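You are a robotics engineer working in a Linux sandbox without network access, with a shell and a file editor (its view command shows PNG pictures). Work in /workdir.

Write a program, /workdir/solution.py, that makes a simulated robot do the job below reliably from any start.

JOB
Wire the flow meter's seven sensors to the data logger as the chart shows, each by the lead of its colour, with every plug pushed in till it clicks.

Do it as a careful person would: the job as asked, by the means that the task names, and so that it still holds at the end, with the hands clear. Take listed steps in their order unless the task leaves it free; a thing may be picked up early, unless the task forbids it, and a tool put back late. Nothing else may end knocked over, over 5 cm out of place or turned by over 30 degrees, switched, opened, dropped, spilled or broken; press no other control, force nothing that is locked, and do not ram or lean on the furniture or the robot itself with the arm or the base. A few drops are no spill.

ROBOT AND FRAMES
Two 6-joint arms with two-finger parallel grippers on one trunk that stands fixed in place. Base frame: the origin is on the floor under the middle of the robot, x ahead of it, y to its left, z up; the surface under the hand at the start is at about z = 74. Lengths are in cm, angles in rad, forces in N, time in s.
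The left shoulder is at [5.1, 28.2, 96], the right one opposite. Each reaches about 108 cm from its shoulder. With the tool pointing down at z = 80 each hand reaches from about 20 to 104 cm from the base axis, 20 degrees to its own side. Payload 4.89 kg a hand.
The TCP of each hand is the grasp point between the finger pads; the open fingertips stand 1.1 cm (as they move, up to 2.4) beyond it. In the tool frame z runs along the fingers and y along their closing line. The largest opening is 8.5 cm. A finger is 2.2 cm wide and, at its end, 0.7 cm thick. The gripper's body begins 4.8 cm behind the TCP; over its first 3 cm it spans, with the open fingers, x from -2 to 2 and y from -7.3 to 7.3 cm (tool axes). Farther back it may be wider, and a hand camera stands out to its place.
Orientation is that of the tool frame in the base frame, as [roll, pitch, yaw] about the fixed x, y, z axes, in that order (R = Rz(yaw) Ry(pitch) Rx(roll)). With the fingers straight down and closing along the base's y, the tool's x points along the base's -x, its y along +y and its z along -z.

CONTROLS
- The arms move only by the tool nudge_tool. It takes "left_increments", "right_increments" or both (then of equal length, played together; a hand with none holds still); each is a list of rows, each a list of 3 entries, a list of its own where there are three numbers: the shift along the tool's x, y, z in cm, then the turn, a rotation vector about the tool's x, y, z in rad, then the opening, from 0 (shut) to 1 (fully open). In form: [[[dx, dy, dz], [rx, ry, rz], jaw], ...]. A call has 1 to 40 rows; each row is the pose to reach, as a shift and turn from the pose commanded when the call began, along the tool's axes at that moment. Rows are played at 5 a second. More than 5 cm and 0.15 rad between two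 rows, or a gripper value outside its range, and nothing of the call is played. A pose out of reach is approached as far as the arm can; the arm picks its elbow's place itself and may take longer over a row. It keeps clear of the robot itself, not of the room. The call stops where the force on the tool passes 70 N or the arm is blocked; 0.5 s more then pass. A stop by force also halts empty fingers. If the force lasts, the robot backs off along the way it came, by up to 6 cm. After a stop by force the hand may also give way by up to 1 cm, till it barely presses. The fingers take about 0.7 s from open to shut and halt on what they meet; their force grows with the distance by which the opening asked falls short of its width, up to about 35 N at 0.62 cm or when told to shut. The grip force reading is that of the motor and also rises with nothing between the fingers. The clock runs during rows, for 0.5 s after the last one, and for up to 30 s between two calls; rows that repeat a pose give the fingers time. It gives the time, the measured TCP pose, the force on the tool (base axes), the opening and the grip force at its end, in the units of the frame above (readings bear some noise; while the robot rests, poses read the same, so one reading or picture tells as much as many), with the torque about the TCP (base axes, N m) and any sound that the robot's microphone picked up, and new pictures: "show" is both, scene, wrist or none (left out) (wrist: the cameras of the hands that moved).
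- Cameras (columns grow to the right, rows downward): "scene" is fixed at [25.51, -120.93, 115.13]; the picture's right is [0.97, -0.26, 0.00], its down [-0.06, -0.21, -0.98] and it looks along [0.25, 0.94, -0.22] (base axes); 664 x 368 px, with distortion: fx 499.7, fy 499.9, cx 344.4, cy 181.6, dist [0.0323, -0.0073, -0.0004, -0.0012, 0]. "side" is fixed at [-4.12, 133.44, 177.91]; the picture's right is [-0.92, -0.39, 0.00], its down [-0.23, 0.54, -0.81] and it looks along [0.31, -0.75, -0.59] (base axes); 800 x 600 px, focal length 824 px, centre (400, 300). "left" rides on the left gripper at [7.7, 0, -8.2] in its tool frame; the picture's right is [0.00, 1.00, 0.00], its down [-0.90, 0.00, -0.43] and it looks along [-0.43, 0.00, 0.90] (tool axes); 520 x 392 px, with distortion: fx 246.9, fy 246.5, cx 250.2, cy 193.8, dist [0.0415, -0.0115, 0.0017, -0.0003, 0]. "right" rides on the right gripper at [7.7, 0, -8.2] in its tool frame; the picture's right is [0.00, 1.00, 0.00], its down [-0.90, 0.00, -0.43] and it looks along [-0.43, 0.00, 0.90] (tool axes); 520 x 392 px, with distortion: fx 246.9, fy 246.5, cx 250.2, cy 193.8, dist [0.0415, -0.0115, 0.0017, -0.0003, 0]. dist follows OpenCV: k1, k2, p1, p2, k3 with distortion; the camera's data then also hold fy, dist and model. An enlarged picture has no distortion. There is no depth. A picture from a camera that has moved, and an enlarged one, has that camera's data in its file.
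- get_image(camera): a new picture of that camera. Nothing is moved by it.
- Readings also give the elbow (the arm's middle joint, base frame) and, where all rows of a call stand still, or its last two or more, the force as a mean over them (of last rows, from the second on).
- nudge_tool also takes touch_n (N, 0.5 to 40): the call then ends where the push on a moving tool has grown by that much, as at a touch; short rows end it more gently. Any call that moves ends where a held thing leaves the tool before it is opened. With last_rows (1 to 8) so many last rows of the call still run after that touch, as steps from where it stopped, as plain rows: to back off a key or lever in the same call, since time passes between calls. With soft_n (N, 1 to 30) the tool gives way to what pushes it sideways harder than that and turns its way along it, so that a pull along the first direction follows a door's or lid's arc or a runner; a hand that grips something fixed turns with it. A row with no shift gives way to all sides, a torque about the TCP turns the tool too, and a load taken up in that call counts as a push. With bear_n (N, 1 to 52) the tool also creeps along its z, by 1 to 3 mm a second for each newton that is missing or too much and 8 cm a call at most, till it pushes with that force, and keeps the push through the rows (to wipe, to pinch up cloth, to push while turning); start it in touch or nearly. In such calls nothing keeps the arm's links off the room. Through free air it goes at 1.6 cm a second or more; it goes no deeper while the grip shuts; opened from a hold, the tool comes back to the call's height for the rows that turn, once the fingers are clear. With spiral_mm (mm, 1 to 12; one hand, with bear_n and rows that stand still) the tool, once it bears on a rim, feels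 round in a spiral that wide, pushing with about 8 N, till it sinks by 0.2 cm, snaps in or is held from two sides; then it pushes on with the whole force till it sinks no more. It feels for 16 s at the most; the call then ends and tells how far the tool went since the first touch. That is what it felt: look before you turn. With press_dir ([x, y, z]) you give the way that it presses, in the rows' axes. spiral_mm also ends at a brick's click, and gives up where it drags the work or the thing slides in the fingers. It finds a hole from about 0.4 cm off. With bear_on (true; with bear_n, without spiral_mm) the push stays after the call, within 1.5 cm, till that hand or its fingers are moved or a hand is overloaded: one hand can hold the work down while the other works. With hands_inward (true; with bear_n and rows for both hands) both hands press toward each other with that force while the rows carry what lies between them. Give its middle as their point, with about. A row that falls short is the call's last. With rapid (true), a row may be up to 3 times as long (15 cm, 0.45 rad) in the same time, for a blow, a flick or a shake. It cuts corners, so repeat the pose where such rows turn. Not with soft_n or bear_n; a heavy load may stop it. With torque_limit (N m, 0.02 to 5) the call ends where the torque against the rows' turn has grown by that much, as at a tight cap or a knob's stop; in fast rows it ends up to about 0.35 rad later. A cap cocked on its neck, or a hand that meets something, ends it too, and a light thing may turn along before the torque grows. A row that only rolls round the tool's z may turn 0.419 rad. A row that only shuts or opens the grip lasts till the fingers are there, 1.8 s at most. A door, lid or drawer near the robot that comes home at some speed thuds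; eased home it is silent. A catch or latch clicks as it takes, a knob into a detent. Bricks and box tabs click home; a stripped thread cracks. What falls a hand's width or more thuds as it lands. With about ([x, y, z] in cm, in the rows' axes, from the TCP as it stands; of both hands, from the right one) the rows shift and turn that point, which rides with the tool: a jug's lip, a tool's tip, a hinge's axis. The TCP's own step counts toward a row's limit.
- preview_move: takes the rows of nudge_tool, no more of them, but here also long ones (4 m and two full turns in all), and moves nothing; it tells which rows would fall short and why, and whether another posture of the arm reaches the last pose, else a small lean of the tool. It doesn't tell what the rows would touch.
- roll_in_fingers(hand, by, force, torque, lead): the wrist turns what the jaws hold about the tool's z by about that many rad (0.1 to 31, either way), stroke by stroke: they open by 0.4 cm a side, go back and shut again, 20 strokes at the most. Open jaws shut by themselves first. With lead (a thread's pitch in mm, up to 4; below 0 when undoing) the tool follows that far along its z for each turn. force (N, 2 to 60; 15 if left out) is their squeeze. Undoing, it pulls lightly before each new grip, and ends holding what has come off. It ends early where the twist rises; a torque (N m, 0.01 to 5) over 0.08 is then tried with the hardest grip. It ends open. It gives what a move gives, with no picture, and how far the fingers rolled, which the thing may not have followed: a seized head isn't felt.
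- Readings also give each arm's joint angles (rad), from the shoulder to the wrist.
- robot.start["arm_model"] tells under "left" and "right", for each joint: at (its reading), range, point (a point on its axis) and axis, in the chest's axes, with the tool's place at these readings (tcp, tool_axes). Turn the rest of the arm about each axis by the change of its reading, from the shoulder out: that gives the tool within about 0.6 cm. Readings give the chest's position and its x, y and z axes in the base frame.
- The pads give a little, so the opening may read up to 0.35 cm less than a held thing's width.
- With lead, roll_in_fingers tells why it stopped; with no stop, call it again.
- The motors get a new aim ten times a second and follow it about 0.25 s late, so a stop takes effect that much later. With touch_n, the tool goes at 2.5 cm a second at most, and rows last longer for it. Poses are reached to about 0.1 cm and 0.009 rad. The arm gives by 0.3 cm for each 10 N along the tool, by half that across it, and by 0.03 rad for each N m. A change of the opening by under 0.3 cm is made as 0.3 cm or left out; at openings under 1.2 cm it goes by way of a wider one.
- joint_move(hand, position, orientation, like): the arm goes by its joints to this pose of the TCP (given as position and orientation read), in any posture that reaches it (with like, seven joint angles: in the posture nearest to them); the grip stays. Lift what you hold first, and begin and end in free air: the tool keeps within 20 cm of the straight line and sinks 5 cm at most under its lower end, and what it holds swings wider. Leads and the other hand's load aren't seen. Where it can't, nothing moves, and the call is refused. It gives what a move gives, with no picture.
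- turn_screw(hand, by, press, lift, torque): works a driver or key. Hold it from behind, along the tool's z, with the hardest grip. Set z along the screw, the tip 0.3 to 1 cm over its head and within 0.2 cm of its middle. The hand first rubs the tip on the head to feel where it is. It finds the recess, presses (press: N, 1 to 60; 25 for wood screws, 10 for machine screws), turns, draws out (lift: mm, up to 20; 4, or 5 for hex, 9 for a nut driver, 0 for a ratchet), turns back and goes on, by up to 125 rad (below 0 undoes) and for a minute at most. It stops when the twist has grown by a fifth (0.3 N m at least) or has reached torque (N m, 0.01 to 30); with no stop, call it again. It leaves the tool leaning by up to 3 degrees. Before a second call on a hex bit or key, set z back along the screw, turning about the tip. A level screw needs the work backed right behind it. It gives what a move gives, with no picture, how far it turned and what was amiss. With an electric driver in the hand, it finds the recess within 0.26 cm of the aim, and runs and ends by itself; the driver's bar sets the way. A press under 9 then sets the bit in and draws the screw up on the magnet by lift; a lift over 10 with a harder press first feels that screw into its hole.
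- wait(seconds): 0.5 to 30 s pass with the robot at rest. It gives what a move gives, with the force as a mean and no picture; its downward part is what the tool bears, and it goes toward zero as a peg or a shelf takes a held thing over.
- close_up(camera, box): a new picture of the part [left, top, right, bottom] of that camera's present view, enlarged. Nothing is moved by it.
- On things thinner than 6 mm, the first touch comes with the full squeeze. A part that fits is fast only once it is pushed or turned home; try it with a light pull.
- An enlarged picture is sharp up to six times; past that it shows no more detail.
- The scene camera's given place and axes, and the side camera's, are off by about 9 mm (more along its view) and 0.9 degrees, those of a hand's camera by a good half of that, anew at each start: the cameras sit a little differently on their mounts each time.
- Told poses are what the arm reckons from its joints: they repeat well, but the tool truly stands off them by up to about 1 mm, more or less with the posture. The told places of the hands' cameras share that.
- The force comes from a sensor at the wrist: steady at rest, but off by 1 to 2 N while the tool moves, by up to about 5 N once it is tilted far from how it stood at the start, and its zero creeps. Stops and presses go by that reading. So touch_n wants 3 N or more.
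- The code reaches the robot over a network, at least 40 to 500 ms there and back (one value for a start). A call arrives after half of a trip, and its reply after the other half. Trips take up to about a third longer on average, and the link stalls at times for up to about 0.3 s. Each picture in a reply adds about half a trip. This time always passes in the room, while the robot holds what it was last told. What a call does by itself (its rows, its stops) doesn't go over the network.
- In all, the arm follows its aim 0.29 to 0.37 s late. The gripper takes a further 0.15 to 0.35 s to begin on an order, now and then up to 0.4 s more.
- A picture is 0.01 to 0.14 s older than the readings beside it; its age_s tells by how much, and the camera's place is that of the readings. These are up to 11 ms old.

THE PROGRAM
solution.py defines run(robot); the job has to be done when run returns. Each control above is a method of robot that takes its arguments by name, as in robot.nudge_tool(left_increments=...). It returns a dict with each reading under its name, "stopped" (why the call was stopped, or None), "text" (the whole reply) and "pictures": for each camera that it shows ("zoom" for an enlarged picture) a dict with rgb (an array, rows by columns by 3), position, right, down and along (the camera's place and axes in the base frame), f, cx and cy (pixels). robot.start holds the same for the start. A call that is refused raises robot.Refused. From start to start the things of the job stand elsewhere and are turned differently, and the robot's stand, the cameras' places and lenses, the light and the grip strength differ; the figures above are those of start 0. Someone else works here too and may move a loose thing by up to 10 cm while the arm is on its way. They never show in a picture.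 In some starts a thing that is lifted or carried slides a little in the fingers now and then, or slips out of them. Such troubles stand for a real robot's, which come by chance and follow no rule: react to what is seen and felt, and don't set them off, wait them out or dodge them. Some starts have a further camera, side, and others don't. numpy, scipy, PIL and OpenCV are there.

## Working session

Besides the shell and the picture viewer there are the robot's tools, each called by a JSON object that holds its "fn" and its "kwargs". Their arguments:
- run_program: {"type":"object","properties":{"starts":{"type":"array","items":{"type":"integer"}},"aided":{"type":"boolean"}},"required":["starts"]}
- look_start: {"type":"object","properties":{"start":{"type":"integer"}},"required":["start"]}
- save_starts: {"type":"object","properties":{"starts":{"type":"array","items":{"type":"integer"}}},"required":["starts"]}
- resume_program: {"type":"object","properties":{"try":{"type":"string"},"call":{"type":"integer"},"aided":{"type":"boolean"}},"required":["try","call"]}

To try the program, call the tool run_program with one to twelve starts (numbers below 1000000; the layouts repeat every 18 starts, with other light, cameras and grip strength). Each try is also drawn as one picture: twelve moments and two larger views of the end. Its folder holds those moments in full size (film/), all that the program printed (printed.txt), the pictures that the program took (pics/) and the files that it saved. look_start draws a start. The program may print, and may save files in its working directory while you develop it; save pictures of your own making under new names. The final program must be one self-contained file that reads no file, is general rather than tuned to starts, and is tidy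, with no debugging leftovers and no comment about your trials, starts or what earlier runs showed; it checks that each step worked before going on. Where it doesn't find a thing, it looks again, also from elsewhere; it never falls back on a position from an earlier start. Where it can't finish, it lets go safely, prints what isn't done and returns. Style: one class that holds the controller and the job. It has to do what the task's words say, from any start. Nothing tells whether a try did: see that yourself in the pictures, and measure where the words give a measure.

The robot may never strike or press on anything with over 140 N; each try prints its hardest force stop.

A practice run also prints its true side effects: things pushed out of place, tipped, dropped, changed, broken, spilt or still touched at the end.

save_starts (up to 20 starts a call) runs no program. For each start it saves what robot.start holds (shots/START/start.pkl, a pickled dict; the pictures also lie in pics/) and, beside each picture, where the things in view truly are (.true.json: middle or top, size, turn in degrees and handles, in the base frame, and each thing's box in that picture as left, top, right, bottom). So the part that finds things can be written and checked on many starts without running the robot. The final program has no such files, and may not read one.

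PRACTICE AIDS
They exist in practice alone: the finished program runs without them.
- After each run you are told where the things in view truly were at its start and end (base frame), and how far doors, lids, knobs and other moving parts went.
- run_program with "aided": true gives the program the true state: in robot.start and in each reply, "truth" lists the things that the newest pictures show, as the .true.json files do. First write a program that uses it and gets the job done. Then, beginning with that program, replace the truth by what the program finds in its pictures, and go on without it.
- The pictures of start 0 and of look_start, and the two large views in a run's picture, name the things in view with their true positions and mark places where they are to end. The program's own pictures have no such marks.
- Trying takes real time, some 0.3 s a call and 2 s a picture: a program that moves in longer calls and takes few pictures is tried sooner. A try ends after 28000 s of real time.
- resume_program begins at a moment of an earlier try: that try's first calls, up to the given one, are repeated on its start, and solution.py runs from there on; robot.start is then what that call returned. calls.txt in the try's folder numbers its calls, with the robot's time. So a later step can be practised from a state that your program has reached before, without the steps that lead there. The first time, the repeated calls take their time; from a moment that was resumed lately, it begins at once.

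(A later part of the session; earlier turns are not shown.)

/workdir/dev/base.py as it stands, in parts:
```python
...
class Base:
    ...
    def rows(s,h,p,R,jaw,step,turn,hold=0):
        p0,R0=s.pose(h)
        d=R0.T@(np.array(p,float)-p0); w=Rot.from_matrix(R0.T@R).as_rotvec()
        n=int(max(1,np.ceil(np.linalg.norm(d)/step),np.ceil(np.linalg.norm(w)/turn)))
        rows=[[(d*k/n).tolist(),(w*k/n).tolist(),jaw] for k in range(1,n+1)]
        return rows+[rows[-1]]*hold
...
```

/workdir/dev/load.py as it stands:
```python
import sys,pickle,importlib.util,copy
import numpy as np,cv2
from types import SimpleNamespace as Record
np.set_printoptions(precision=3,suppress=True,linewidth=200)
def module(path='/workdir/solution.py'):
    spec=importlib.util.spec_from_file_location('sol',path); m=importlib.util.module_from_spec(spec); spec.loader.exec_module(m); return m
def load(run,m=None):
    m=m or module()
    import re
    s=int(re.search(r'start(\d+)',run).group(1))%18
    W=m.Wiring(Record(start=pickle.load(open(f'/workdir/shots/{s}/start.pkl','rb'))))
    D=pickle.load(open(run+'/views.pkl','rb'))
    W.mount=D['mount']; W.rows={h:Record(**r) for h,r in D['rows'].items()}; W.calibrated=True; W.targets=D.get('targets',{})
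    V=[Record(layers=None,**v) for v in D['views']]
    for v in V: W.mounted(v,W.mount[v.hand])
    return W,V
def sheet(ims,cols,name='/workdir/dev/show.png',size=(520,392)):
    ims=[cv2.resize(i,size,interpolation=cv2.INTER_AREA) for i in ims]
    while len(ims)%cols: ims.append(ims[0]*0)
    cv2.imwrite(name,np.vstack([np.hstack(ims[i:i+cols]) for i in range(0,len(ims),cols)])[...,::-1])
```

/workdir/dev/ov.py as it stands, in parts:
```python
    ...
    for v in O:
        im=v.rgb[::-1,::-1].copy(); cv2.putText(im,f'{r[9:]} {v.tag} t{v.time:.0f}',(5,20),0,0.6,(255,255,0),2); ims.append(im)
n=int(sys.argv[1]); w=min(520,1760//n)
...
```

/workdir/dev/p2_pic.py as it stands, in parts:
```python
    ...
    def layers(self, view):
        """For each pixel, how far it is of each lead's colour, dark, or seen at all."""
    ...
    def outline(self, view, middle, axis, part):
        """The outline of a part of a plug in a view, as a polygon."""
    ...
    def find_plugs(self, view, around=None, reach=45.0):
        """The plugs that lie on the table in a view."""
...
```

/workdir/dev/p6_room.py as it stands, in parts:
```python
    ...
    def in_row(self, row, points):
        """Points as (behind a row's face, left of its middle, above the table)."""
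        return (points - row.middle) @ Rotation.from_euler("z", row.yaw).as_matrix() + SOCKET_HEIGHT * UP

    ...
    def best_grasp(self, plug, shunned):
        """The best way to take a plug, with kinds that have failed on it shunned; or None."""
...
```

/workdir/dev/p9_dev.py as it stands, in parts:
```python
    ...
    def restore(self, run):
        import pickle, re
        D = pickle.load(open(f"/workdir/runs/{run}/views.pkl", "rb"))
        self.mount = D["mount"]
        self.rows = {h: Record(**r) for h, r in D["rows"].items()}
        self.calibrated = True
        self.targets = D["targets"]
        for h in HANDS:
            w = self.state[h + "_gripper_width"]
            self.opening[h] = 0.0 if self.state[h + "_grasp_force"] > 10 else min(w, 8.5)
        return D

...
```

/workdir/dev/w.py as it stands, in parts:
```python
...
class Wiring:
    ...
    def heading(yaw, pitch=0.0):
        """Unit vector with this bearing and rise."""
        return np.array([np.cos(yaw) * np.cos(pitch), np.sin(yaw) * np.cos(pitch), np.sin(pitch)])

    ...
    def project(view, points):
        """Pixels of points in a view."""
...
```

View /workdir/dev/show.png

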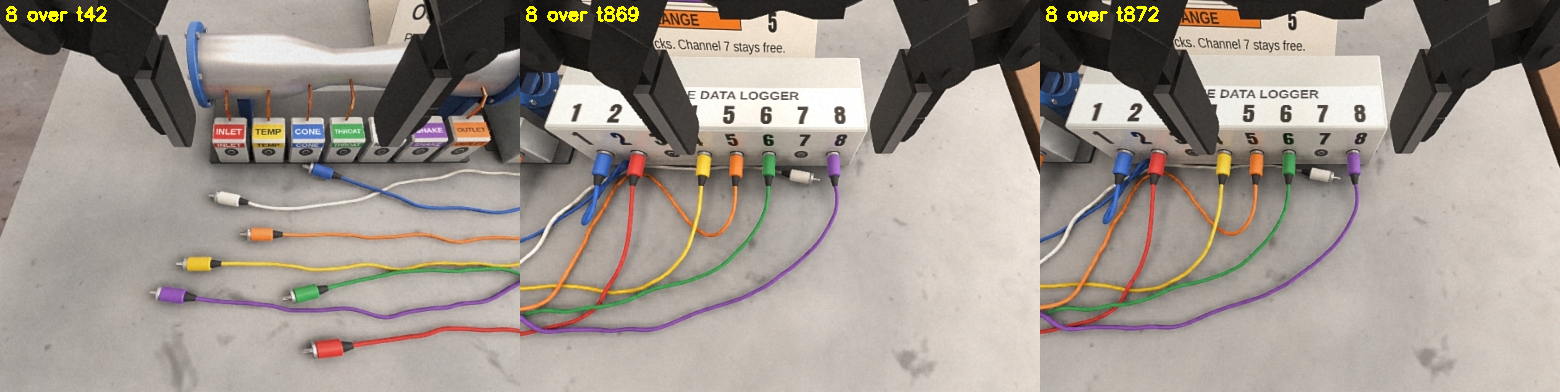

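```bash
cd /workdir/dev; cat > hv.py <<'EOF'
from load import *
# hv.py cols run:colour:tLO-HI ... : hover views with the fitted plug and the planned grasp
m=module(); ims=[]
for a in sys.argv[2:]:
    r,c,t=a.split(':'); lo,hi=map(float,t.split('-'))
    W,V=load('/workdir/runs/'+r,m)
    for v in V:
        if v.tag in('hover','over') and lo<=v.time<=hi:
            W.seated=v.seated
            P=[p for p in W.find_plugs(v) if p.colour==c]
            im=cv2.resize(v.rgb,None,fx=3,fy=3,interpolation=cv2.INTER_CUBIC)
            ctr=np.array([260,196])*3
            for p in P[:1]:
                for part in (m.BARREL,m.BOOT): cv2.polylines(im,[np.int32((W.outline(v,p.middle,W.heading(p.yaw),part)+0.5)*3)],True,(255,0,255),1)
                g=W.best_grasp(p,[])
                print(r,v.tag,v.time,W.in_row(W.rows[v.hand],p.middle),round(p.yaw,2),round(p.score,2),g and (g.kind,round(g.cost,1),round(g.yaw,2),g.lean))
                ctr=np.int32(W.project(v,p.middle)*3)
            x,y=np.clip(ctr-(290,220),0,(1560-580,1176-440))
            im=im[y:y+440,x:x+580][::-1,::-1].copy(); cv2.putText(im,f'{r[9:]} {v.tag} t{v.time:.0f}',(5,20),0,0.6,(255,255,0),2); ims.append(im)
n=int(sys.argv[1]); w=min(580,1760//n); sheet(ims,n,size=(w,w*440//580))
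EOF
python3 hv.py 3 012_start8:white:620-630 012_start8:white:717-719 012_start7:white:672-674 012_start7:white:689-690 012_start1:white:478-482; grep "plugs right" ../runs/012_start7/trace.txt | sed -n 5,9p | cut -c1-200
```

```text
012_start8 over 625.3 [ -1.771 -11.728   0.714] -1.58 0.78 ('ends', 4.1, np.float64(-0.01), 0.1)
012_start8 hover 629.1 [ -1.506 -11.733   0.714] 2.05 0.78 ('ends', 5.8, np.float64(0.33), 0.17)
012_start8 hover 718.7 [ -1.239 -10.883   0.714] 1.91 0.72 ('ends', 5.6, np.float64(0.19), 0.17)
# 506.1 plugs right [('o', [-7.1, -23.8], -1.6), ('g', [-12.9, -15.3], -1.6), ('w', [-1.8, -10.1], -1.9), ('p', [-17.3, -6.5], -1.4), ('y', [-9.6, -1.8], -1.1), ('r', [-7.9, 6.9], -0.2)]
# 543.3 plugs right [('o', [-7.1, -23.9], -1.6), ('g', [-13.0, -15.3], -1.6), ('p', [-17.3, -6.6], -1.4), ('y', [-9.6, -1.9], -1.1), ('w', [-1.7, -9.8], -1.9)]
# 554.3 plugs right [('o', [-7.1, -23.9], -1.6), ('g', [-12.9, -15.4], -1.6), ('w', [-1.7, -10.2], -1.9), ('p', [-17.3, -6.5], -1.4), ('y', [-9.6, -1.9], -1.1)]
# 593.4 plugs right [('o', [-6.8, -19.9], -1.7), ('g', [-12.9, -15.3], -1.6), ('p', [-17.3, -6.5], -1.4), ('w', [-1.7, -9.7], -2.0)]
# 665.8 plugs right [('g', [-12.9, -15.3], -1.6), ('w', [-1.8, -10.2], -1.9), ('p', [-17.3, -6.5], -1.4)]
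```

View /workdir/dev/show.png

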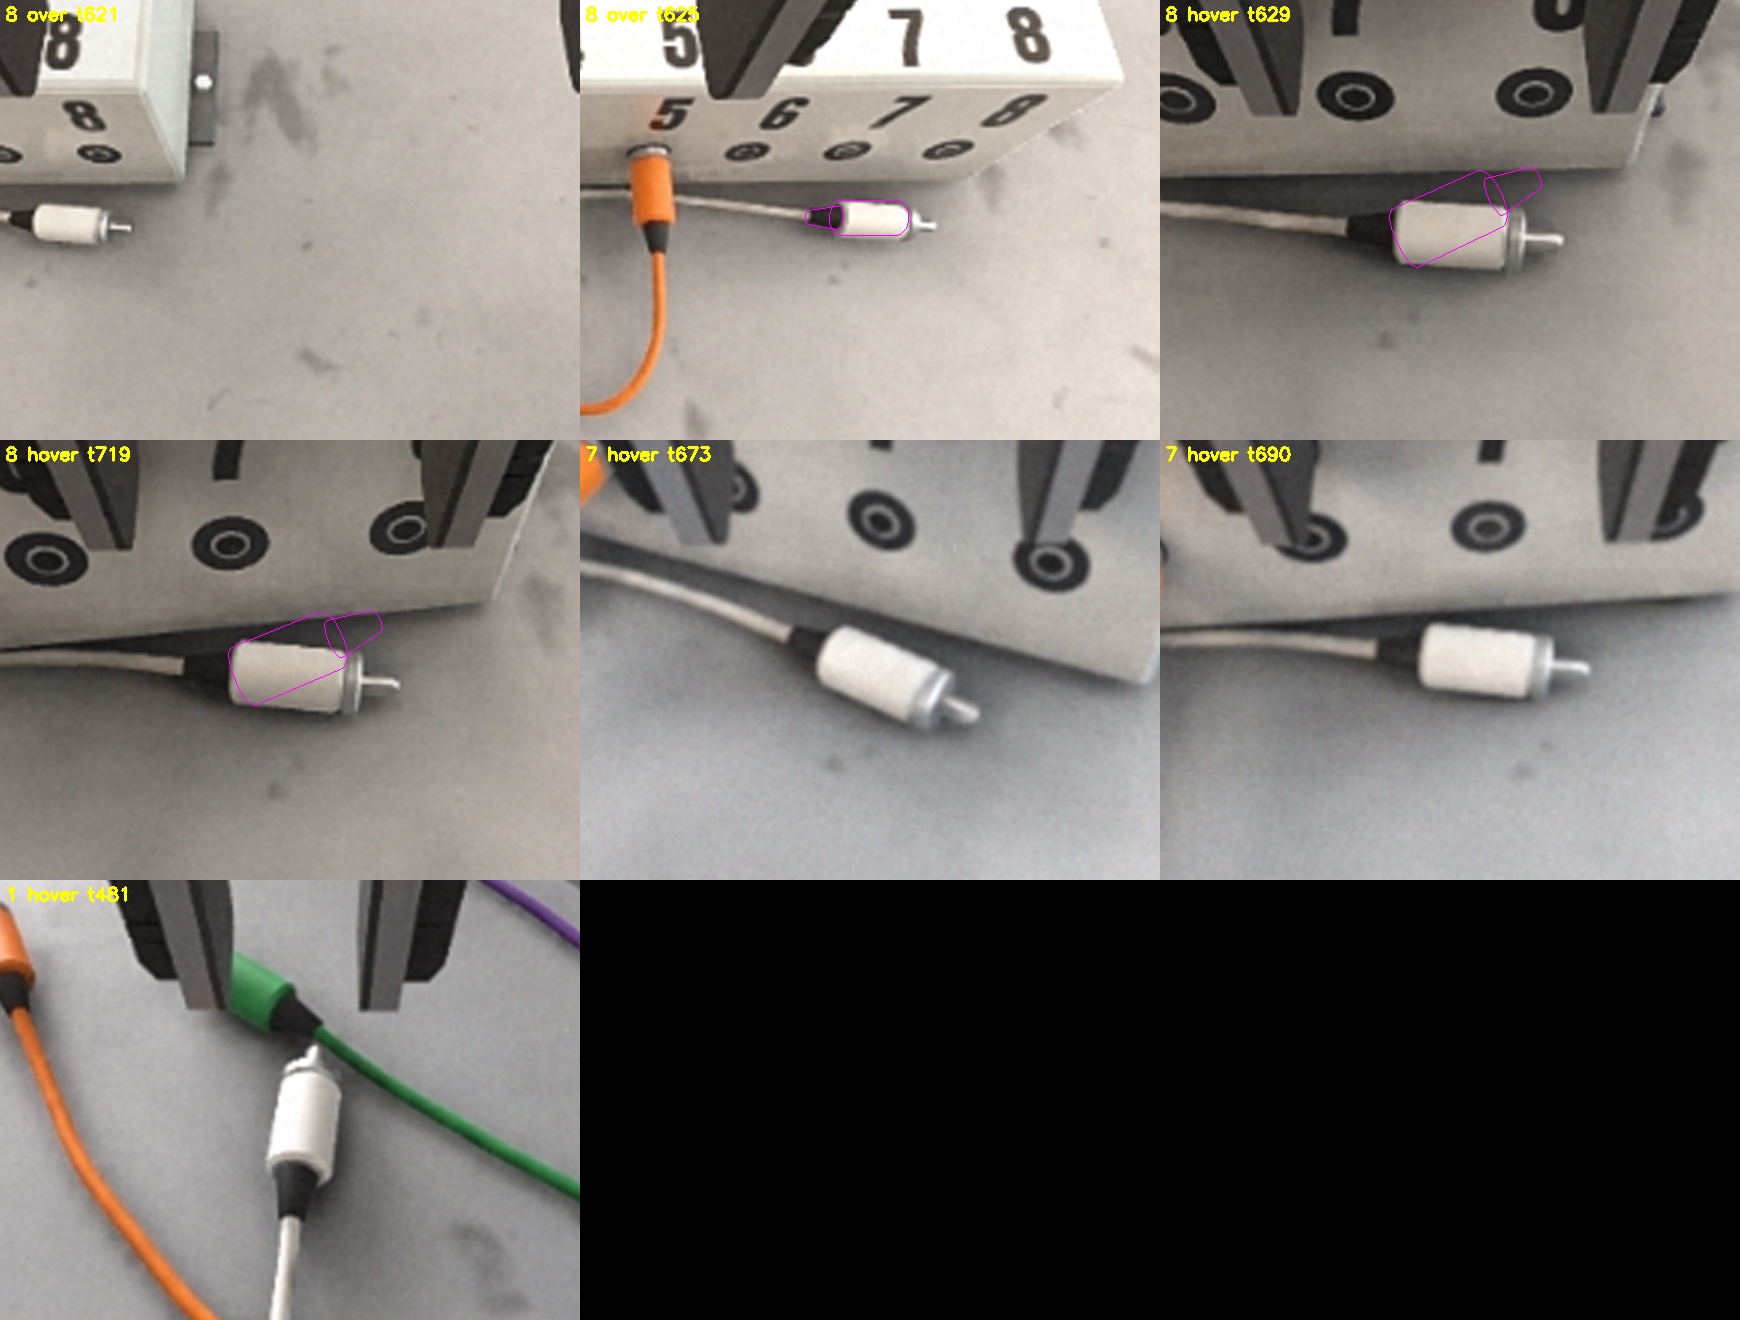

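```bash
cd /workdir/dev; cat > t21.py <<'EOF'
from load import *
m=module(); ims=[]
for r,t in (('012_start8',629),('012_start8',621),('012_start7',673),('012_start1',481)):
    W,V=load('/workdir/runs/'+r,m)
    v=min((v for v in V if v.tag in('hover','over')),key=lambda v:abs(v.time-t))
    L=W.layers(v)
    ims+= [v.rgb[::-1,::-1].copy(),np.uint8(255*np.dstack([L['dark'],L['white'],L['seen']*0.4]))[::-1,::-1].copy()]
sheet(ims,4,size=(440,332))
EOF
python3 t21.py
```

```text
(no output)
```

View /workdir/dev/show.png

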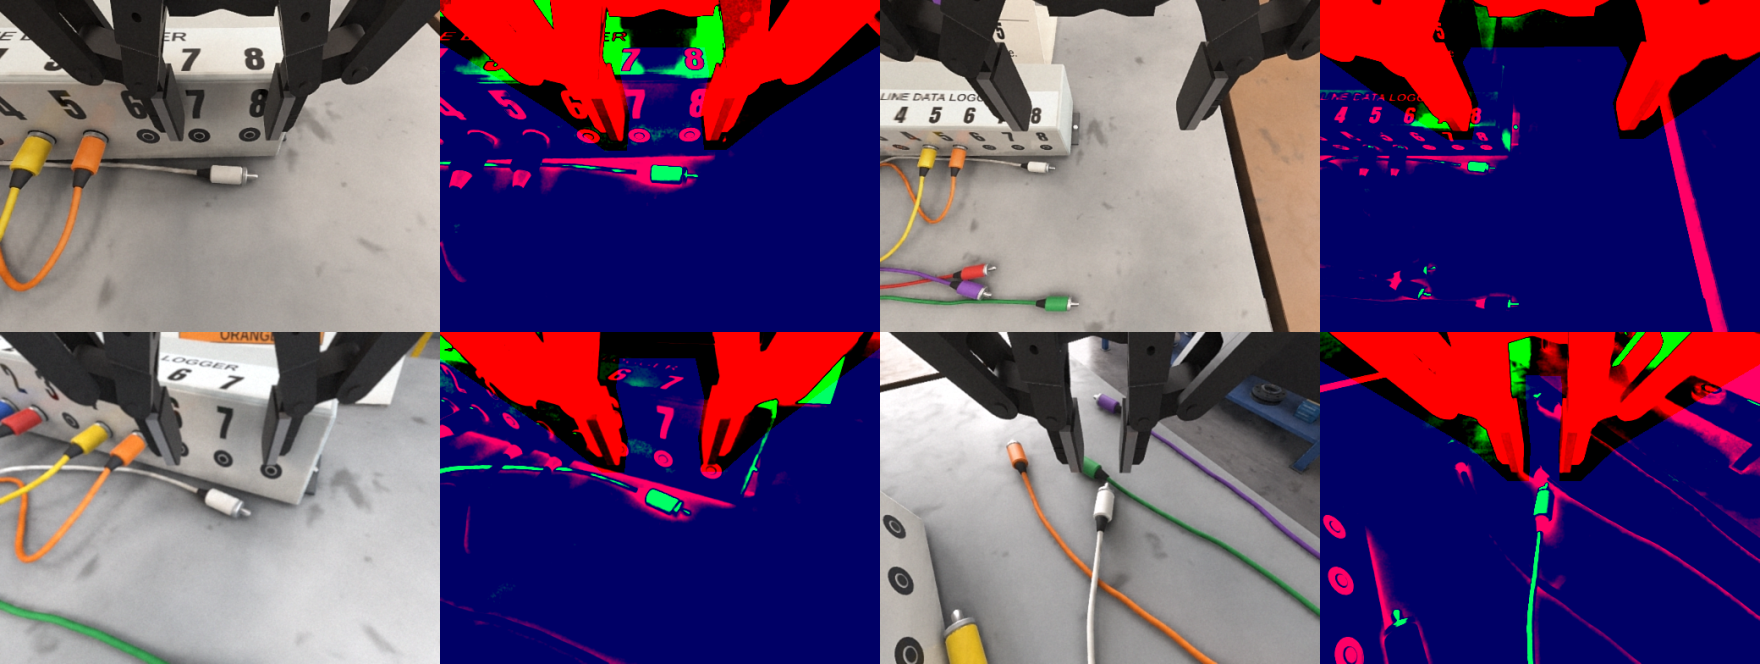

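```bash
cd /workdir/dev; ls -la; cat mk.sh; wc -l p*.py x*.py; cat p0_head.py p1_geom.py p2_pic.py
```

```text
total 215452
drwxr-xr-x 3 agent agent      4096 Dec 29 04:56 .
drwxr-xr-x 8 agent agent      4096 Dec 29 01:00 ..
-rw-r--r-- 1 agent agent      2107 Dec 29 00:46 base.py
-rw-r--r-- 1 agent agent       969 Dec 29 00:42 e1.py
-rw-r--r-- 1 agent agent      1261 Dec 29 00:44 e2.py
-rw-r--r-- 1 agent agent       713 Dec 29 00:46 e3.py
-rw-r--r-- 1 agent agent      2135 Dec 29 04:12 fake.py
-rw-r--r-- 1 agent agent       724 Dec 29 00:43 geo.py
-rw-r--r-- 1 agent agent 201547181 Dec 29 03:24 held.pkl
-rw-r--r-- 1 agent agent      1222 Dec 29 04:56 hv.py
-rw-r--r-- 1 agent agent      1109 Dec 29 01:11 load.py
-rw-r--r-- 1 agent agent   2623877 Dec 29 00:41 m_left0.png
-rw-r--r-- 1 agent agent   2583141 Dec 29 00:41 m_left1.png
-rw-r--r-- 1 agent agent   2657523 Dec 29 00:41 m_right0.png
-rw-r--r-- 1 agent agent   2624907 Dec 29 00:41 m_right1.png
-rw-r--r-- 1 agent agent   3620942 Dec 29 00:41 m_scene0.png
-rw-r--r-- 1 agent agent   3645713 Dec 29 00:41 m_scene1.png
-rwxr-xr-x 1 agent agent       210 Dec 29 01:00 mk.sh
-rw-r--r-- 1 agent agent       846 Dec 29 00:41 mont.py
drwxr-xr-x 2 agent agent      4096 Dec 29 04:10 old1
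-rw-r--r-- 1 agent agent       599 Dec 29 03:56 ov.py
-rw-r--r-- 1 agent agent      2652 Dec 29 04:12 p0_head.py
-rw-r--r-- 1 agent agent      3043 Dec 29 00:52 p1_geom.py
-rw-r--r-- 1 agent agent     12251 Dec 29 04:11 p2_pic.py
-rw-r--r-- 1 agent agent      5113 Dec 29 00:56 p3_sock.py
-rw-r--r-- 1 agent agent      4647 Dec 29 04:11 p4_move.py
-rw-r--r-- 1 agent agent      6233 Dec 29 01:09 p5_read.py
-rw-r--r-- 1 agent agent      4161 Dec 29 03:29 p6_hold.py
-rw-r--r-- 1 agent agent      9851 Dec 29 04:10 p6_room.py
-rw-r--r-- 1 agent agent     12740 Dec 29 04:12 p7_work.py
-rw-r--r-- 1 agent agent      8768 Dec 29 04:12 p8_job.py
-rw-r--r-- 1 agent agent      2086 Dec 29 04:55 p9_dev.py
-rw-r--r-- 1 agent agent   1016842 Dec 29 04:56 show.png
-rw-r--r-- 1 agent agent       498 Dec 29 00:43 show.py
-rw-r--r-- 1 agent agent       322 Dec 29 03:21 t10.py
-rw-r--r-- 1 agent agent       330 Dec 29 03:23 t11.py
-rw-r--r-- 1 agent agent       554 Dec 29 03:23 t12.py
-rw-r--r-- 1 agent agent      1297 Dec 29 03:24 t13.py
-rw-r--r-- 1 agent agent      1431 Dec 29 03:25 t14.py
-rw-r--r-- 1 agent agent      1259 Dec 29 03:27 t15.py
-rw-r--r-- 1 agent agent       776 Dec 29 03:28 t16.py
-rw-r--r-- 1 agent agent       968 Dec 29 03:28 t17.py
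-rw-r--r-- 1 agent agent      1183 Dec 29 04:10 t18.py
-rw-r--r-- 1 agent agent       428 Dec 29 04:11 t19.py
-rw-r--r-- 1 agent agent       975 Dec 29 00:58 t2.py
-rw-r--r-- 1 agent agent       820 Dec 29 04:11 t20.py
-rw-r--r-- 1 agent agent       406 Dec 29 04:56 t21.py
-rw-r--r-- 1 agent agent       861 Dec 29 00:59 t3.py
-rw-r--r-- 1 agent agent       441 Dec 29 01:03 t4.py
-rw-r--r-- 1 agent agent      1245 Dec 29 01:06 t5.py
-rw-r--r-- 1 agent agent       694 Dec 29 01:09 t6.py
-rw-r--r-- 1 agent agent       657 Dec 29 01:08 t7.py
-rw-r--r-- 1 agent agent       983 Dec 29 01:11 t8.py
-rw-r--r-- 1 agent agent       348 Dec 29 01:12 t9.py
-rw-r--r-- 1 agent agent       525 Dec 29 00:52 t_l.py
-rw-r--r-- 1 agent agent      1384 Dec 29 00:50 t_ortho.py
-rw-r--r-- 1 agent agent      1355 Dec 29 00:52 t_plugs.py
-rw-r--r-- 1 agent agent     14750 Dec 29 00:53 w.py
-rw-r--r-- 1 agent agent      1875 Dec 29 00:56 x1.py
-rw-r--r-- 1 agent agent      2001 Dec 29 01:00 x2.py
-rw-r--r-- 1 agent agent       101 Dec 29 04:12 x3.py
-rw-r--r-- 1 agent agent      1661 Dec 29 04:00 x4.py
#!/bin/bash
cd /workdir; cat dev/p0_head.py dev/p1_geom.py dev/p2_pic.py dev/p3_sock.py dev/p4_move.py $(ls dev/p[5-8]_*.py 2>/dev/null) dev/p9_dev.py dev/$1.py > solution.py; python3 -m py_compile solution.py
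   76 p0_head.py
   65 p1_geom.py
  208 p2_pic.py
   89 p3_sock.py
   87 p4_move.py
   94 p5_read.py
   68 p6_hold.py
  161 p6_room.py
  234 p7_work.py
  174 p8_job.py
   50 p9_dev.py
   42 x1.py
   31 x2.py
    8 x3.py
   35 x4.py
 1422 total
"""Wires the flow meter's sensors to the data logger as the chart shows.

Lengths are in cm and angles in rad, in the robot's base frame. The left hand
serves the meter and the right hand the logger.
"""
from types import SimpleNamespace as Record

import cv2
import numpy as np
from scipy import ndimage, optimize
from scipy.spatial.transform import Rotation

HANDS = ("left", "right")
OUTWARD = {"left": 1, "right": -1}
UP = np.array([0.0, 0.0, 1.0])
TABLE = 74.0
FULL_OPENING = 8.5

# Hue of each coloured lead in degrees; the seventh lead is white.
HUES = {"red": 1, "orange": 25, "yellow": 48, "green": 134, "blue": 219, "purple": 276}
COLOURS = (*HUES, "white")

# A plug's parts as (place along its axis, radius), from the barrel's middle.
BARREL = ((-1.28, 0.65), (-1.18, 0.75), (1.18, 0.75), (1.28, 0.65))
BOOT = ((-2.47, 0.29), (-1.28, 0.5))
PLUG_RADIUS = 0.75
PIN_END = 2.6
PIN_HOME = 0.78
LEAD_LENGTH = 64.0

# The edges that a hand's camera sees of a held plug: place along the axis, radius,
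# first and last angle from the top, and whether it is brighter outside (1) or inside (-1).
PLUG_EDGES = (
    (-2.46, 0.19, 0.1, 1.1, -1),
    (-2.3, 0.315, 1.35, 1.7, 1),
    (-1.95, 0.38, 1.35, 1.7, 1),
    (-1.6, 0.44, 1.35, 1.7, 1),
    (-1.28, 0.48, 0.1, 1.3, 1),
    (-1.12, 0.75, 0.1, 1.0, 0),
    (-1.12, 0.75, 1.6, 2.1, 0),
    (1.21, 0.75, 0.1, 0.9, 0),
    (1.42, 0.75, 0.1, 0.8, 0),
    (1.67, 0.75, 0.1, 0.8, 0),
)

# The socket rows: number of sockets and their spacing, by the hand that serves them.
ROWS = {"left": (7, 4.5), "right": (8, 3.9)}
SOCKET_HEIGHT = 3.6
SOCKET_RADIUS = 0.83

# Boxes round each device, as (behind its face, left of its row's middle, above the table).
BODIES = {
    "left": [((-0.5, -17, -1), (15, 17, 0.4)), ((0, -15.3, -1), (3.2, 15.3, 6.2)),
             ((2.4, -14, -1), (7, 14, 10)), ((5.5, -17.3, -1), (15, 17.3, 13.5))],
    "right": [((0, -16.3, -1), (10, 16.3, 8.5)), ((0, -18.3, -1), (10, 18.3, 0.6))],
}

# What the fingers' opening may read in each kind of grasp.
GRASP_WIDTHS = {"full": (1.1, 2.0), "shallow": (1.1, 2.0), "reversed": (1.1, 2.0),
                "boot": (0.3, 1.3), "cord": (0.1, 0.65), "ends": (2.2, 5.2)}

# Places to look at the table from, as (toward the device, outward along it).
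VIEWPOINTS = ((-8.5, 8), (-6, 22), (-6, -6), (-16, 12), (-12, 36), (-12, -16))

# The hand leans back this far with a plug, so that its body clears the devices.
LEAN = 0.17
CARRY_HEIGHT = 6.3

# The pin is aimed this high, since it dips as it is pushed; and the pushes to try, in N.
PIN_SAG = 0.1
PUSHES = (20, 32, 45)
MOST_TRIES = 7


class Wiring:
    """The controller and the job."""

    # ------------------------------------------------------------ geometry

    @staticmethod
    def heading(yaw, pitch=0.0):
        """Unit vector with this bearing and rise."""
        return np.array([np.cos(yaw) * np.cos(pitch), np.sin(yaw) * np.cos(pitch), np.sin(pitch)])

    @staticmethod
    def wrap(angle):
        return (angle + np.pi) % (2 * np.pi) - np.pi

    @staticmethod
    def attitude(yaw=0.0, lean=0.0, roll=0.0):
        """Tool axes: fingers down, the camera looking along the bearing yaw, the
        hand leaning back by lean and rolled to the right about that bearing."""
        turn = Rotation.from_euler("ZXY", [yaw, roll, -lean]).as_matrix()
        return turn @ np.diag([-1.0, 1.0, -1.0])

    @staticmethod
    def project(view, points):
        """Pixels of points in a view."""
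        local = (np.asarray(points, float) - view.place) @ view.axes
        depth = np.maximum(local[..., 2], 1e-3)
        x, y = local[..., 0] / depth, local[..., 1] / depth
        k1, k2, p1, p2, k3 = view.dist
        r = np.minimum(x * x + y * y, 3.0)
        gain = 1 + r * (k1 + r * (k2 + r * k3))
        u = x * gain + 2 * p1 * x * y + p2 * (r + 2 * x * x)
        v = y * gain + 2 * p2 * x * y + p1 * (r + 2 * y * y)
        return np.stack([u, v], -1) * view.focal + view.centre

    @staticmethod
    def rays(view, pixels):
        """Lines of sight through pixels of a view."""
        flat = (np.asarray(pixels, float).reshape(-1, 1, 2) - view.centre) / view.focal
        flat = cv2.undistortPoints(flat, np.eye(3), view.dist).reshape(-1, 2)
        return np.column_stack([flat, np.ones(len(flat))]) @ view.axes.T

    def on_plane(self, view, pixels, point, normal=UP):
        """Where the lines of sight through pixels meet a plane."""
        rays = self.rays(view, pixels)
        reach = (point - view.place) @ normal / (rays @ normal)
        return view.place + rays * reach[:, None]

    def sample(self, view, layer, points, outside=0.0):
        """Values of a layer of the view at a two-dimensional array of points."""
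        pixels = np.clip(self.project(view, points), -99, 9999).astype(np.float32)
        return cv2.remap(layer, pixels[..., 0], pixels[..., 1], cv2.INTER_LINEAR,
                         borderMode=cv2.BORDER_CONSTANT, borderValue=(outside,) * 4)

    @staticmethod
    def grid(origin, across, down, columns, rows):
        """Points of a plane as an array of rows by columns."""
        return origin + np.asarray(columns)[None, :, None] * across + np.asarray(rows)[:, None, None] * down

    @staticmethod
    def corners(xs, ys, zs):
        return np.array([[x, y, z] for x in xs for y in ys for z in zs], float)

    def paint(self, view, mask, points, value=1):
        """Fills the outline of a convex body in a mask of the view."""
        if ((points - view.place) @ view.axes[:, 2]).min() > 0.2:
            pixels = np.clip(self.project(view, points), -9999, 9999)
            cv2.fillConvexPoly(mask, cv2.convexHull(np.rint(pixels).astype(np.int32)), value)

    # ------------------------------------------------------------ pictures

    def view_of(self, hand, picture):
        """A picture of a hand's camera, with the camera's place corrected."""
        view = Record(hand=hand, rgb=picture["rgb"], layers=None,
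                      told_place=np.array(picture["position"], float),
                      told_axes=np.column_stack([picture[k] for k in ("right", "down", "along")]),
                      focal=np.array([picture["f"], picture.get("fy", picture["f"])]),
                      centre=np.array([picture["cx"], picture["cy"]]),
                      dist=np.array(picture.get("dist", np.zeros(5)), float),
                      pose=self.pose(hand), opening=self.state[hand + "_gripper_width"])
        return self.mounted(view, self.mount[hand])

    @staticmethod
    def mounted(view, mount):
        """Sets a view's camera off its told place by a shift and a turn in its own axes."""
        view.place = view.told_place + view.told_axes @ mount[:3]
        view.axes = view.told_axes @ Rotation.from_rotvec(mount[3:]).as_matrix()
        return view

    def finger_mask(self, view, margin):
        """The pixels that the hand's own fingers cover."""
        place, axes = view.pose
        half = view.opening / 2
        tip = self.finger_reach(view.opening) + margin
        wide = 1.15 + margin
        mask = np.zeros(view.rgb.shape[:2], np.uint8)
        for side in (-1, 1):
            pad = self.corners((-wide, wide), (side * (half - margin), side * (half + 1.0 + margin)), (tip, tip - 4))
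            link = self.corners((-wide - 0.3, wide + 0.3), (side * (half - margin), side * (half + 2.0 + margin)),
                                (tip - 3.4, tip - 5.5))
            knuckle = self.corners((-2.0, 2.0 + margin), (side * 0.5, side * 7.0), (-6.5,))
            for part in ((pad, link), (link, knuckle)):
                self.paint(view, mask, place + np.vstack(part) @ axes.T)
        self.paint(view, mask, place + self.corners((-2, 2 + margin), (-4, 4), (-4.8 + margin, -6.5)) @ axes.T)
        return mask

    @staticmethod
    def balanced(rgb):
        """The picture without its colour cast."""
        image = rgb.astype(np.float32)
        pixels = image[::4, ::4].reshape(-1, 3)
        top = pixels.max(1)
        greys = pixels[(top > 60) & (top < 250) & (pixels.min(1) > 0.68 * top)]
        if len(greys) > 50:
            image /= np.median(greys / greys.mean(1, keepdims=True), 0)
        return image

    def layers(self, view):
        """For each pixel, how far it is of each lead's colour, dark, or seen at all."""
        if view.layers is None:
            image = cv2.GaussianBlur(self.balanced(view.rgb), (0, 0), 0.6)
            hue, saturation, value = cv2.split(cv2.cvtColor(image / 255, cv2.COLOR_RGB2HSV))
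            grey = image.mean(2) / 255
            seen = 1.0 - self.finger_mask(view, 0.15 if self.calibrated else 0.6).astype(np.float32)
            scale = view.focal[0] / (1.2 * (view.place[2] - TABLE))
            ground = self.ground_level(grey, (saturation < 0.2) & (seen > 0) & (grey > 0.2), scale)
            vivid = np.clip((saturation - 0.22) / 0.26, 0, 1) * np.clip((value / ground - 0.25) / 0.15, 0, 1)
            off = np.abs((hue[..., None] - np.float32(list(HUES.values())) + 180) % 360 - 180)
            nearest = np.where(off.min(2) < 35, off.argmin(2), -1)
            found = {colour: vivid * (nearest == k) for k, colour in enumerate(HUES)}
            found["white"] = np.clip((grey / ground - 1.06) / 0.12, 0, 1) * np.clip((0.24 - saturation) / 0.1, 0, 1)
            found["dark"] = np.clip((0.78 - value / ground) / 0.3, 0, 1) * (1 - vivid)
            view.layers = dict(found, seen=seen, grey=grey)
        return view.layers

    @staticmethod
    def ground_level(grey, usable, scale):
        """The brightness of the plain surface round each pixel; scale is in pixels a cm."""
        size = tuple(max(8, int(side * min(1.0, 3.0 / scale))) for side in grey.shape[::-1])
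        plain = cv2.resize(np.float32(usable), size, interpolation=cv2.INTER_AREA) > 0.9
        small = cv2.resize(grey, size, interpolation=cv2.INTER_AREA)
        unshaded = ndimage.binary_erosion(plain, np.ones((3, 3)), border_value=1)
        if unshaded.any():
            small = small[tuple(ndimage.distance_transform_edt(~unshaded, return_distances=False, return_indices=True))]
        level = ndimage.percentile_filter(small[::2, ::2], 65, 11, mode="nearest")
        return np.maximum(cv2.resize(level, grey.shape[::-1]), 0.1)

    # --------------------------------------------------------------- plugs

    def outline(self, view, middle, axis, part):
        """The outline of a part of a plug in a view, as a polygon."""
        across = np.cross(UP, axis)
        across /= np.linalg.norm(across)
        turn = np.linspace(0, 2 * np.pi, 24, endpoint=False)[:, None]
        ring = np.cos(turn) * across + np.sin(turn) * np.cross(axis, across)
        points = np.vstack([middle + along * axis + radius * ring for along, radius in part])
        return cv2.convexHull(self.project(view, points).astype(np.float32))[:, 0]

    @staticmethod
    def integral(sums, polygon):
        """Sum of a layer inside a polygon, from its running sums along the rows, and the area."""
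        edges = np.roll(polygon, -1, 0) - polygon
        steps = np.float32((np.arange(12) + 0.5) / 12)[:, None, None]
        points = polygon + edges * steps
        values = ndimage.map_coordinates(sums, [points[..., 1], points[..., 0] - 0.5], order=1, mode="nearest")
        area = points[..., 0].mean(0) @ edges[:, 1]
        return np.sign(area) * (values.mean(0) @ edges[:, 1]), abs(area)

    def plug_evidence(self, view, colour):
        """Running sums of the evidence for and against a barrel and a boot."""
        layers = self.layers(view)
        own, dark = layers[colour], layers["dark"]
        others = np.clip(sum(layers[c] for c in HUES if c != colour), 0, 1)
        against = np.clip(1 - own - dark - 0.8 * others, 0, 1)
        return [np.cumsum((good - against - 0.3 * bad) * layers["seen"], 1) for good, bad in ((own, dark), (dark, own))]

    def plug_match(self, view, evidence, middle, axis):
        """How well a barrel and a boot at this pose explain the view, each from -1 to 1."""
        parts = [self.integral(sums, self.outline(view, middle, axis, part))
                 for sums, part in zip(evidence, (BARREL, BOOT))]
        return np.array([total / max(area, 1e-6) for total, area in parts])

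    def fit_plug(self, view, evidence, start, yaw):
        """The pose of a lying plug that suits the view best, near a first guess."""
        def misfit(p):
            return -self.plug_match(view, evidence, start + [p[0], p[1], 0], self.heading(yaw + p[2])) @ [1.0, 0.6]

        simplex = np.vstack([np.zeros(3), np.diag([0.3, 0.3, 0.15])])
        best = optimize.minimize(misfit, np.zeros(3), method="Nelder-Mead",
                                 options=dict(initial_simplex=simplex, xatol=0.01, fatol=0.002)).x
        return start + [best[0], best[1], 0], self.wrap(yaw + best[2])

    def sighting(self, view, evidence, colour, middle, yaw):
        """The plug at this pose with a score for how plainly it shows, or None."""
        layers = self.layers(view)

        def around(layer, along, aside):
            return self.sample(view, layers[layer], self.grid(middle, self.heading(yaw), self.heading(yaw + np.pi / 2), along, aside))

        barrel, boot = self.plug_match(view, evidence, middle, self.heading(yaw))
        spill = around(colour, (-1, 0, 1), (-1.9, -1.6, 1.6, 1.9)).mean() + around("dark", (-2.6, -2.2, -1.8), (-1.2, 1.2)).mean()
        cord = around(colour, (-2.9, -3.3, -3.7), np.linspace(-0.4, 0.4, 5)).max(0).mean()
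        score = barrel + 0.6 * boot + 0.4 * cord - spill
        if barrel > 0.25 and boot > -0.2 and score > 0.7:
            return Record(colour=colour, middle=middle, yaw=yaw, score=score, view=view)
        return None

    def find_plugs(self, view, around=None, reach=45.0):
        """The plugs that lie on the table in a view."""
        layers = self.layers(view)
        step = 0.15
        span = np.arange(-reach, reach, step)
        origin = np.array([*(view.pose[0] if around is None else around)[:2], TABLE + PLUG_RADIUS])
        points = self.grid(origin, np.array([0, 1.0, 0]), np.array([1.0, 0, 0]), span, span)
        steep = np.linalg.norm(points - view.place, axis=2) < 2.0 * (view.place[2] - TABLE)
        free = np.float32(self.sample(view, layers["seen"], points) * steep * self.in_sight(view, points))
        dark = cv2.blur(self.sample(view, layers["dark"], points) * free, (4, 4))
        disc = cv2.getStructuringElement(cv2.MORPH_ELLIPSE, (11, 11)).astype(np.float32)
        turns = np.linspace(-np.pi, np.pi, 36, endpoint=False)
        ways = np.array([np.cos(turns), np.sin(turns)]) / step
        plugs = []
        for colour in COLOURS:
            flat = self.sample(view, layers[colour], points) * free
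            fill = cv2.filter2D(flat, -1, disc / disc.sum())
            weight = fill * 0.2 + cv2.GaussianBlur(flat, (0, 0), 0.8 / step)
            peaks = (weight == cv2.dilate(weight, np.ones((11, 11)))) & (fill > 0.45) & (cv2.blur(flat, (33, 33)) < 0.45)
            evidence = None
            for peak in np.argwhere(peaks):
                behind = np.max([ndimage.map_coordinates(dark, peak[:, None] - ways * back, order=1)
                                 for back in (1.3, 1.8, 2.3)], 0)
                if behind.max() < 0.25:
                    continue
                evidence = evidence or self.plug_evidence(view, colour)
                start = points[tuple(peak)]
                match = np.array([self.plug_match(view, evidence, start, self.heading(turn)).sum() if shade > 0.2 else -9
                                  for turn, shade in zip(turns, behind)])
                likely = (match == ndimage.maximum_filter1d(match, 7, mode="wrap")) & (match > match.max() - 0.8)
                fits = [self.fit_plug(view, evidence, start, turn) for turn in turns[likely][:3]]
                plugs += filter(None, [self.sighting(view, evidence, colour, *fit) for fit in fits])
        plugs = self.distinct(plugs)
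        for plug in plugs:
            plug.others = [other for other in plugs if other is not plug]
        return plugs

    @staticmethod
    def distinct(plugs):
        """The best sighting of each plug, at most two of a colour."""
        kept = []
        for plug in sorted(plugs, key=lambda p: -p.score):
            same = [k for k in kept if k.colour == plug.colour]
            if len(same) < 2 and all(np.linalg.norm(k.middle - plug.middle) > 3.0 for k in same):
                kept.append(plug)
        return kept

    def follow_cord(self, plug):
        """Places where the cord behind a plug shows plainly, as (distance from
        the plug's middle, point, bearing toward the plug)."""
        layers = self.layers(plug.view)
        layer = layers[plug.colour] * layers["seen"]
        step, bends = 0.5, np.linspace(-0.24, 0.24, 5)
        trails = np.array([[[*(plug.middle + BOOT[0][0] * self.heading(plug.yaw))[:2], plug.yaw, 1.0]]])
        scores = np.zeros(1)
        for height in np.interp(np.arange(28), (0, 8), (PLUG_RADIUS, 0.3)):
            trails, bend = trails.repeat(len(bends), 0), np.tile(bends, len(trails))
            yaw = trails[:, -1, 2] + bend
            points = trails[:, -1, :2] - step * np.column_stack([np.cos(yaw), np.sin(yaw)])
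            shown = self.sample(plug.view, layer, np.insert(points, 2, TABLE + height, axis=1)[None])[0]
            scores = scores.repeat(len(bends)) + shown - 4 * bend ** 2
            best = np.argsort(-scores)[:200]
            trails, scores = np.hstack([trails, np.column_stack([points, yaw, shown])[:, None]])[best], scores[best]
        places = []
        for k in range(3, len(trails[0]) - 2, 2):
            part = trails[0, k - 2:k + 3]
            if part[:, 3].mean() > 0.55 and np.ptp(part[:, 2]) < 0.6:
                places.append((k * step - BOOT[0][0], np.append(part[:, :2].mean(0), TABLE), np.arctan2(*(part[-1] - part[0])[1::-1] * -1)))
        return places
```

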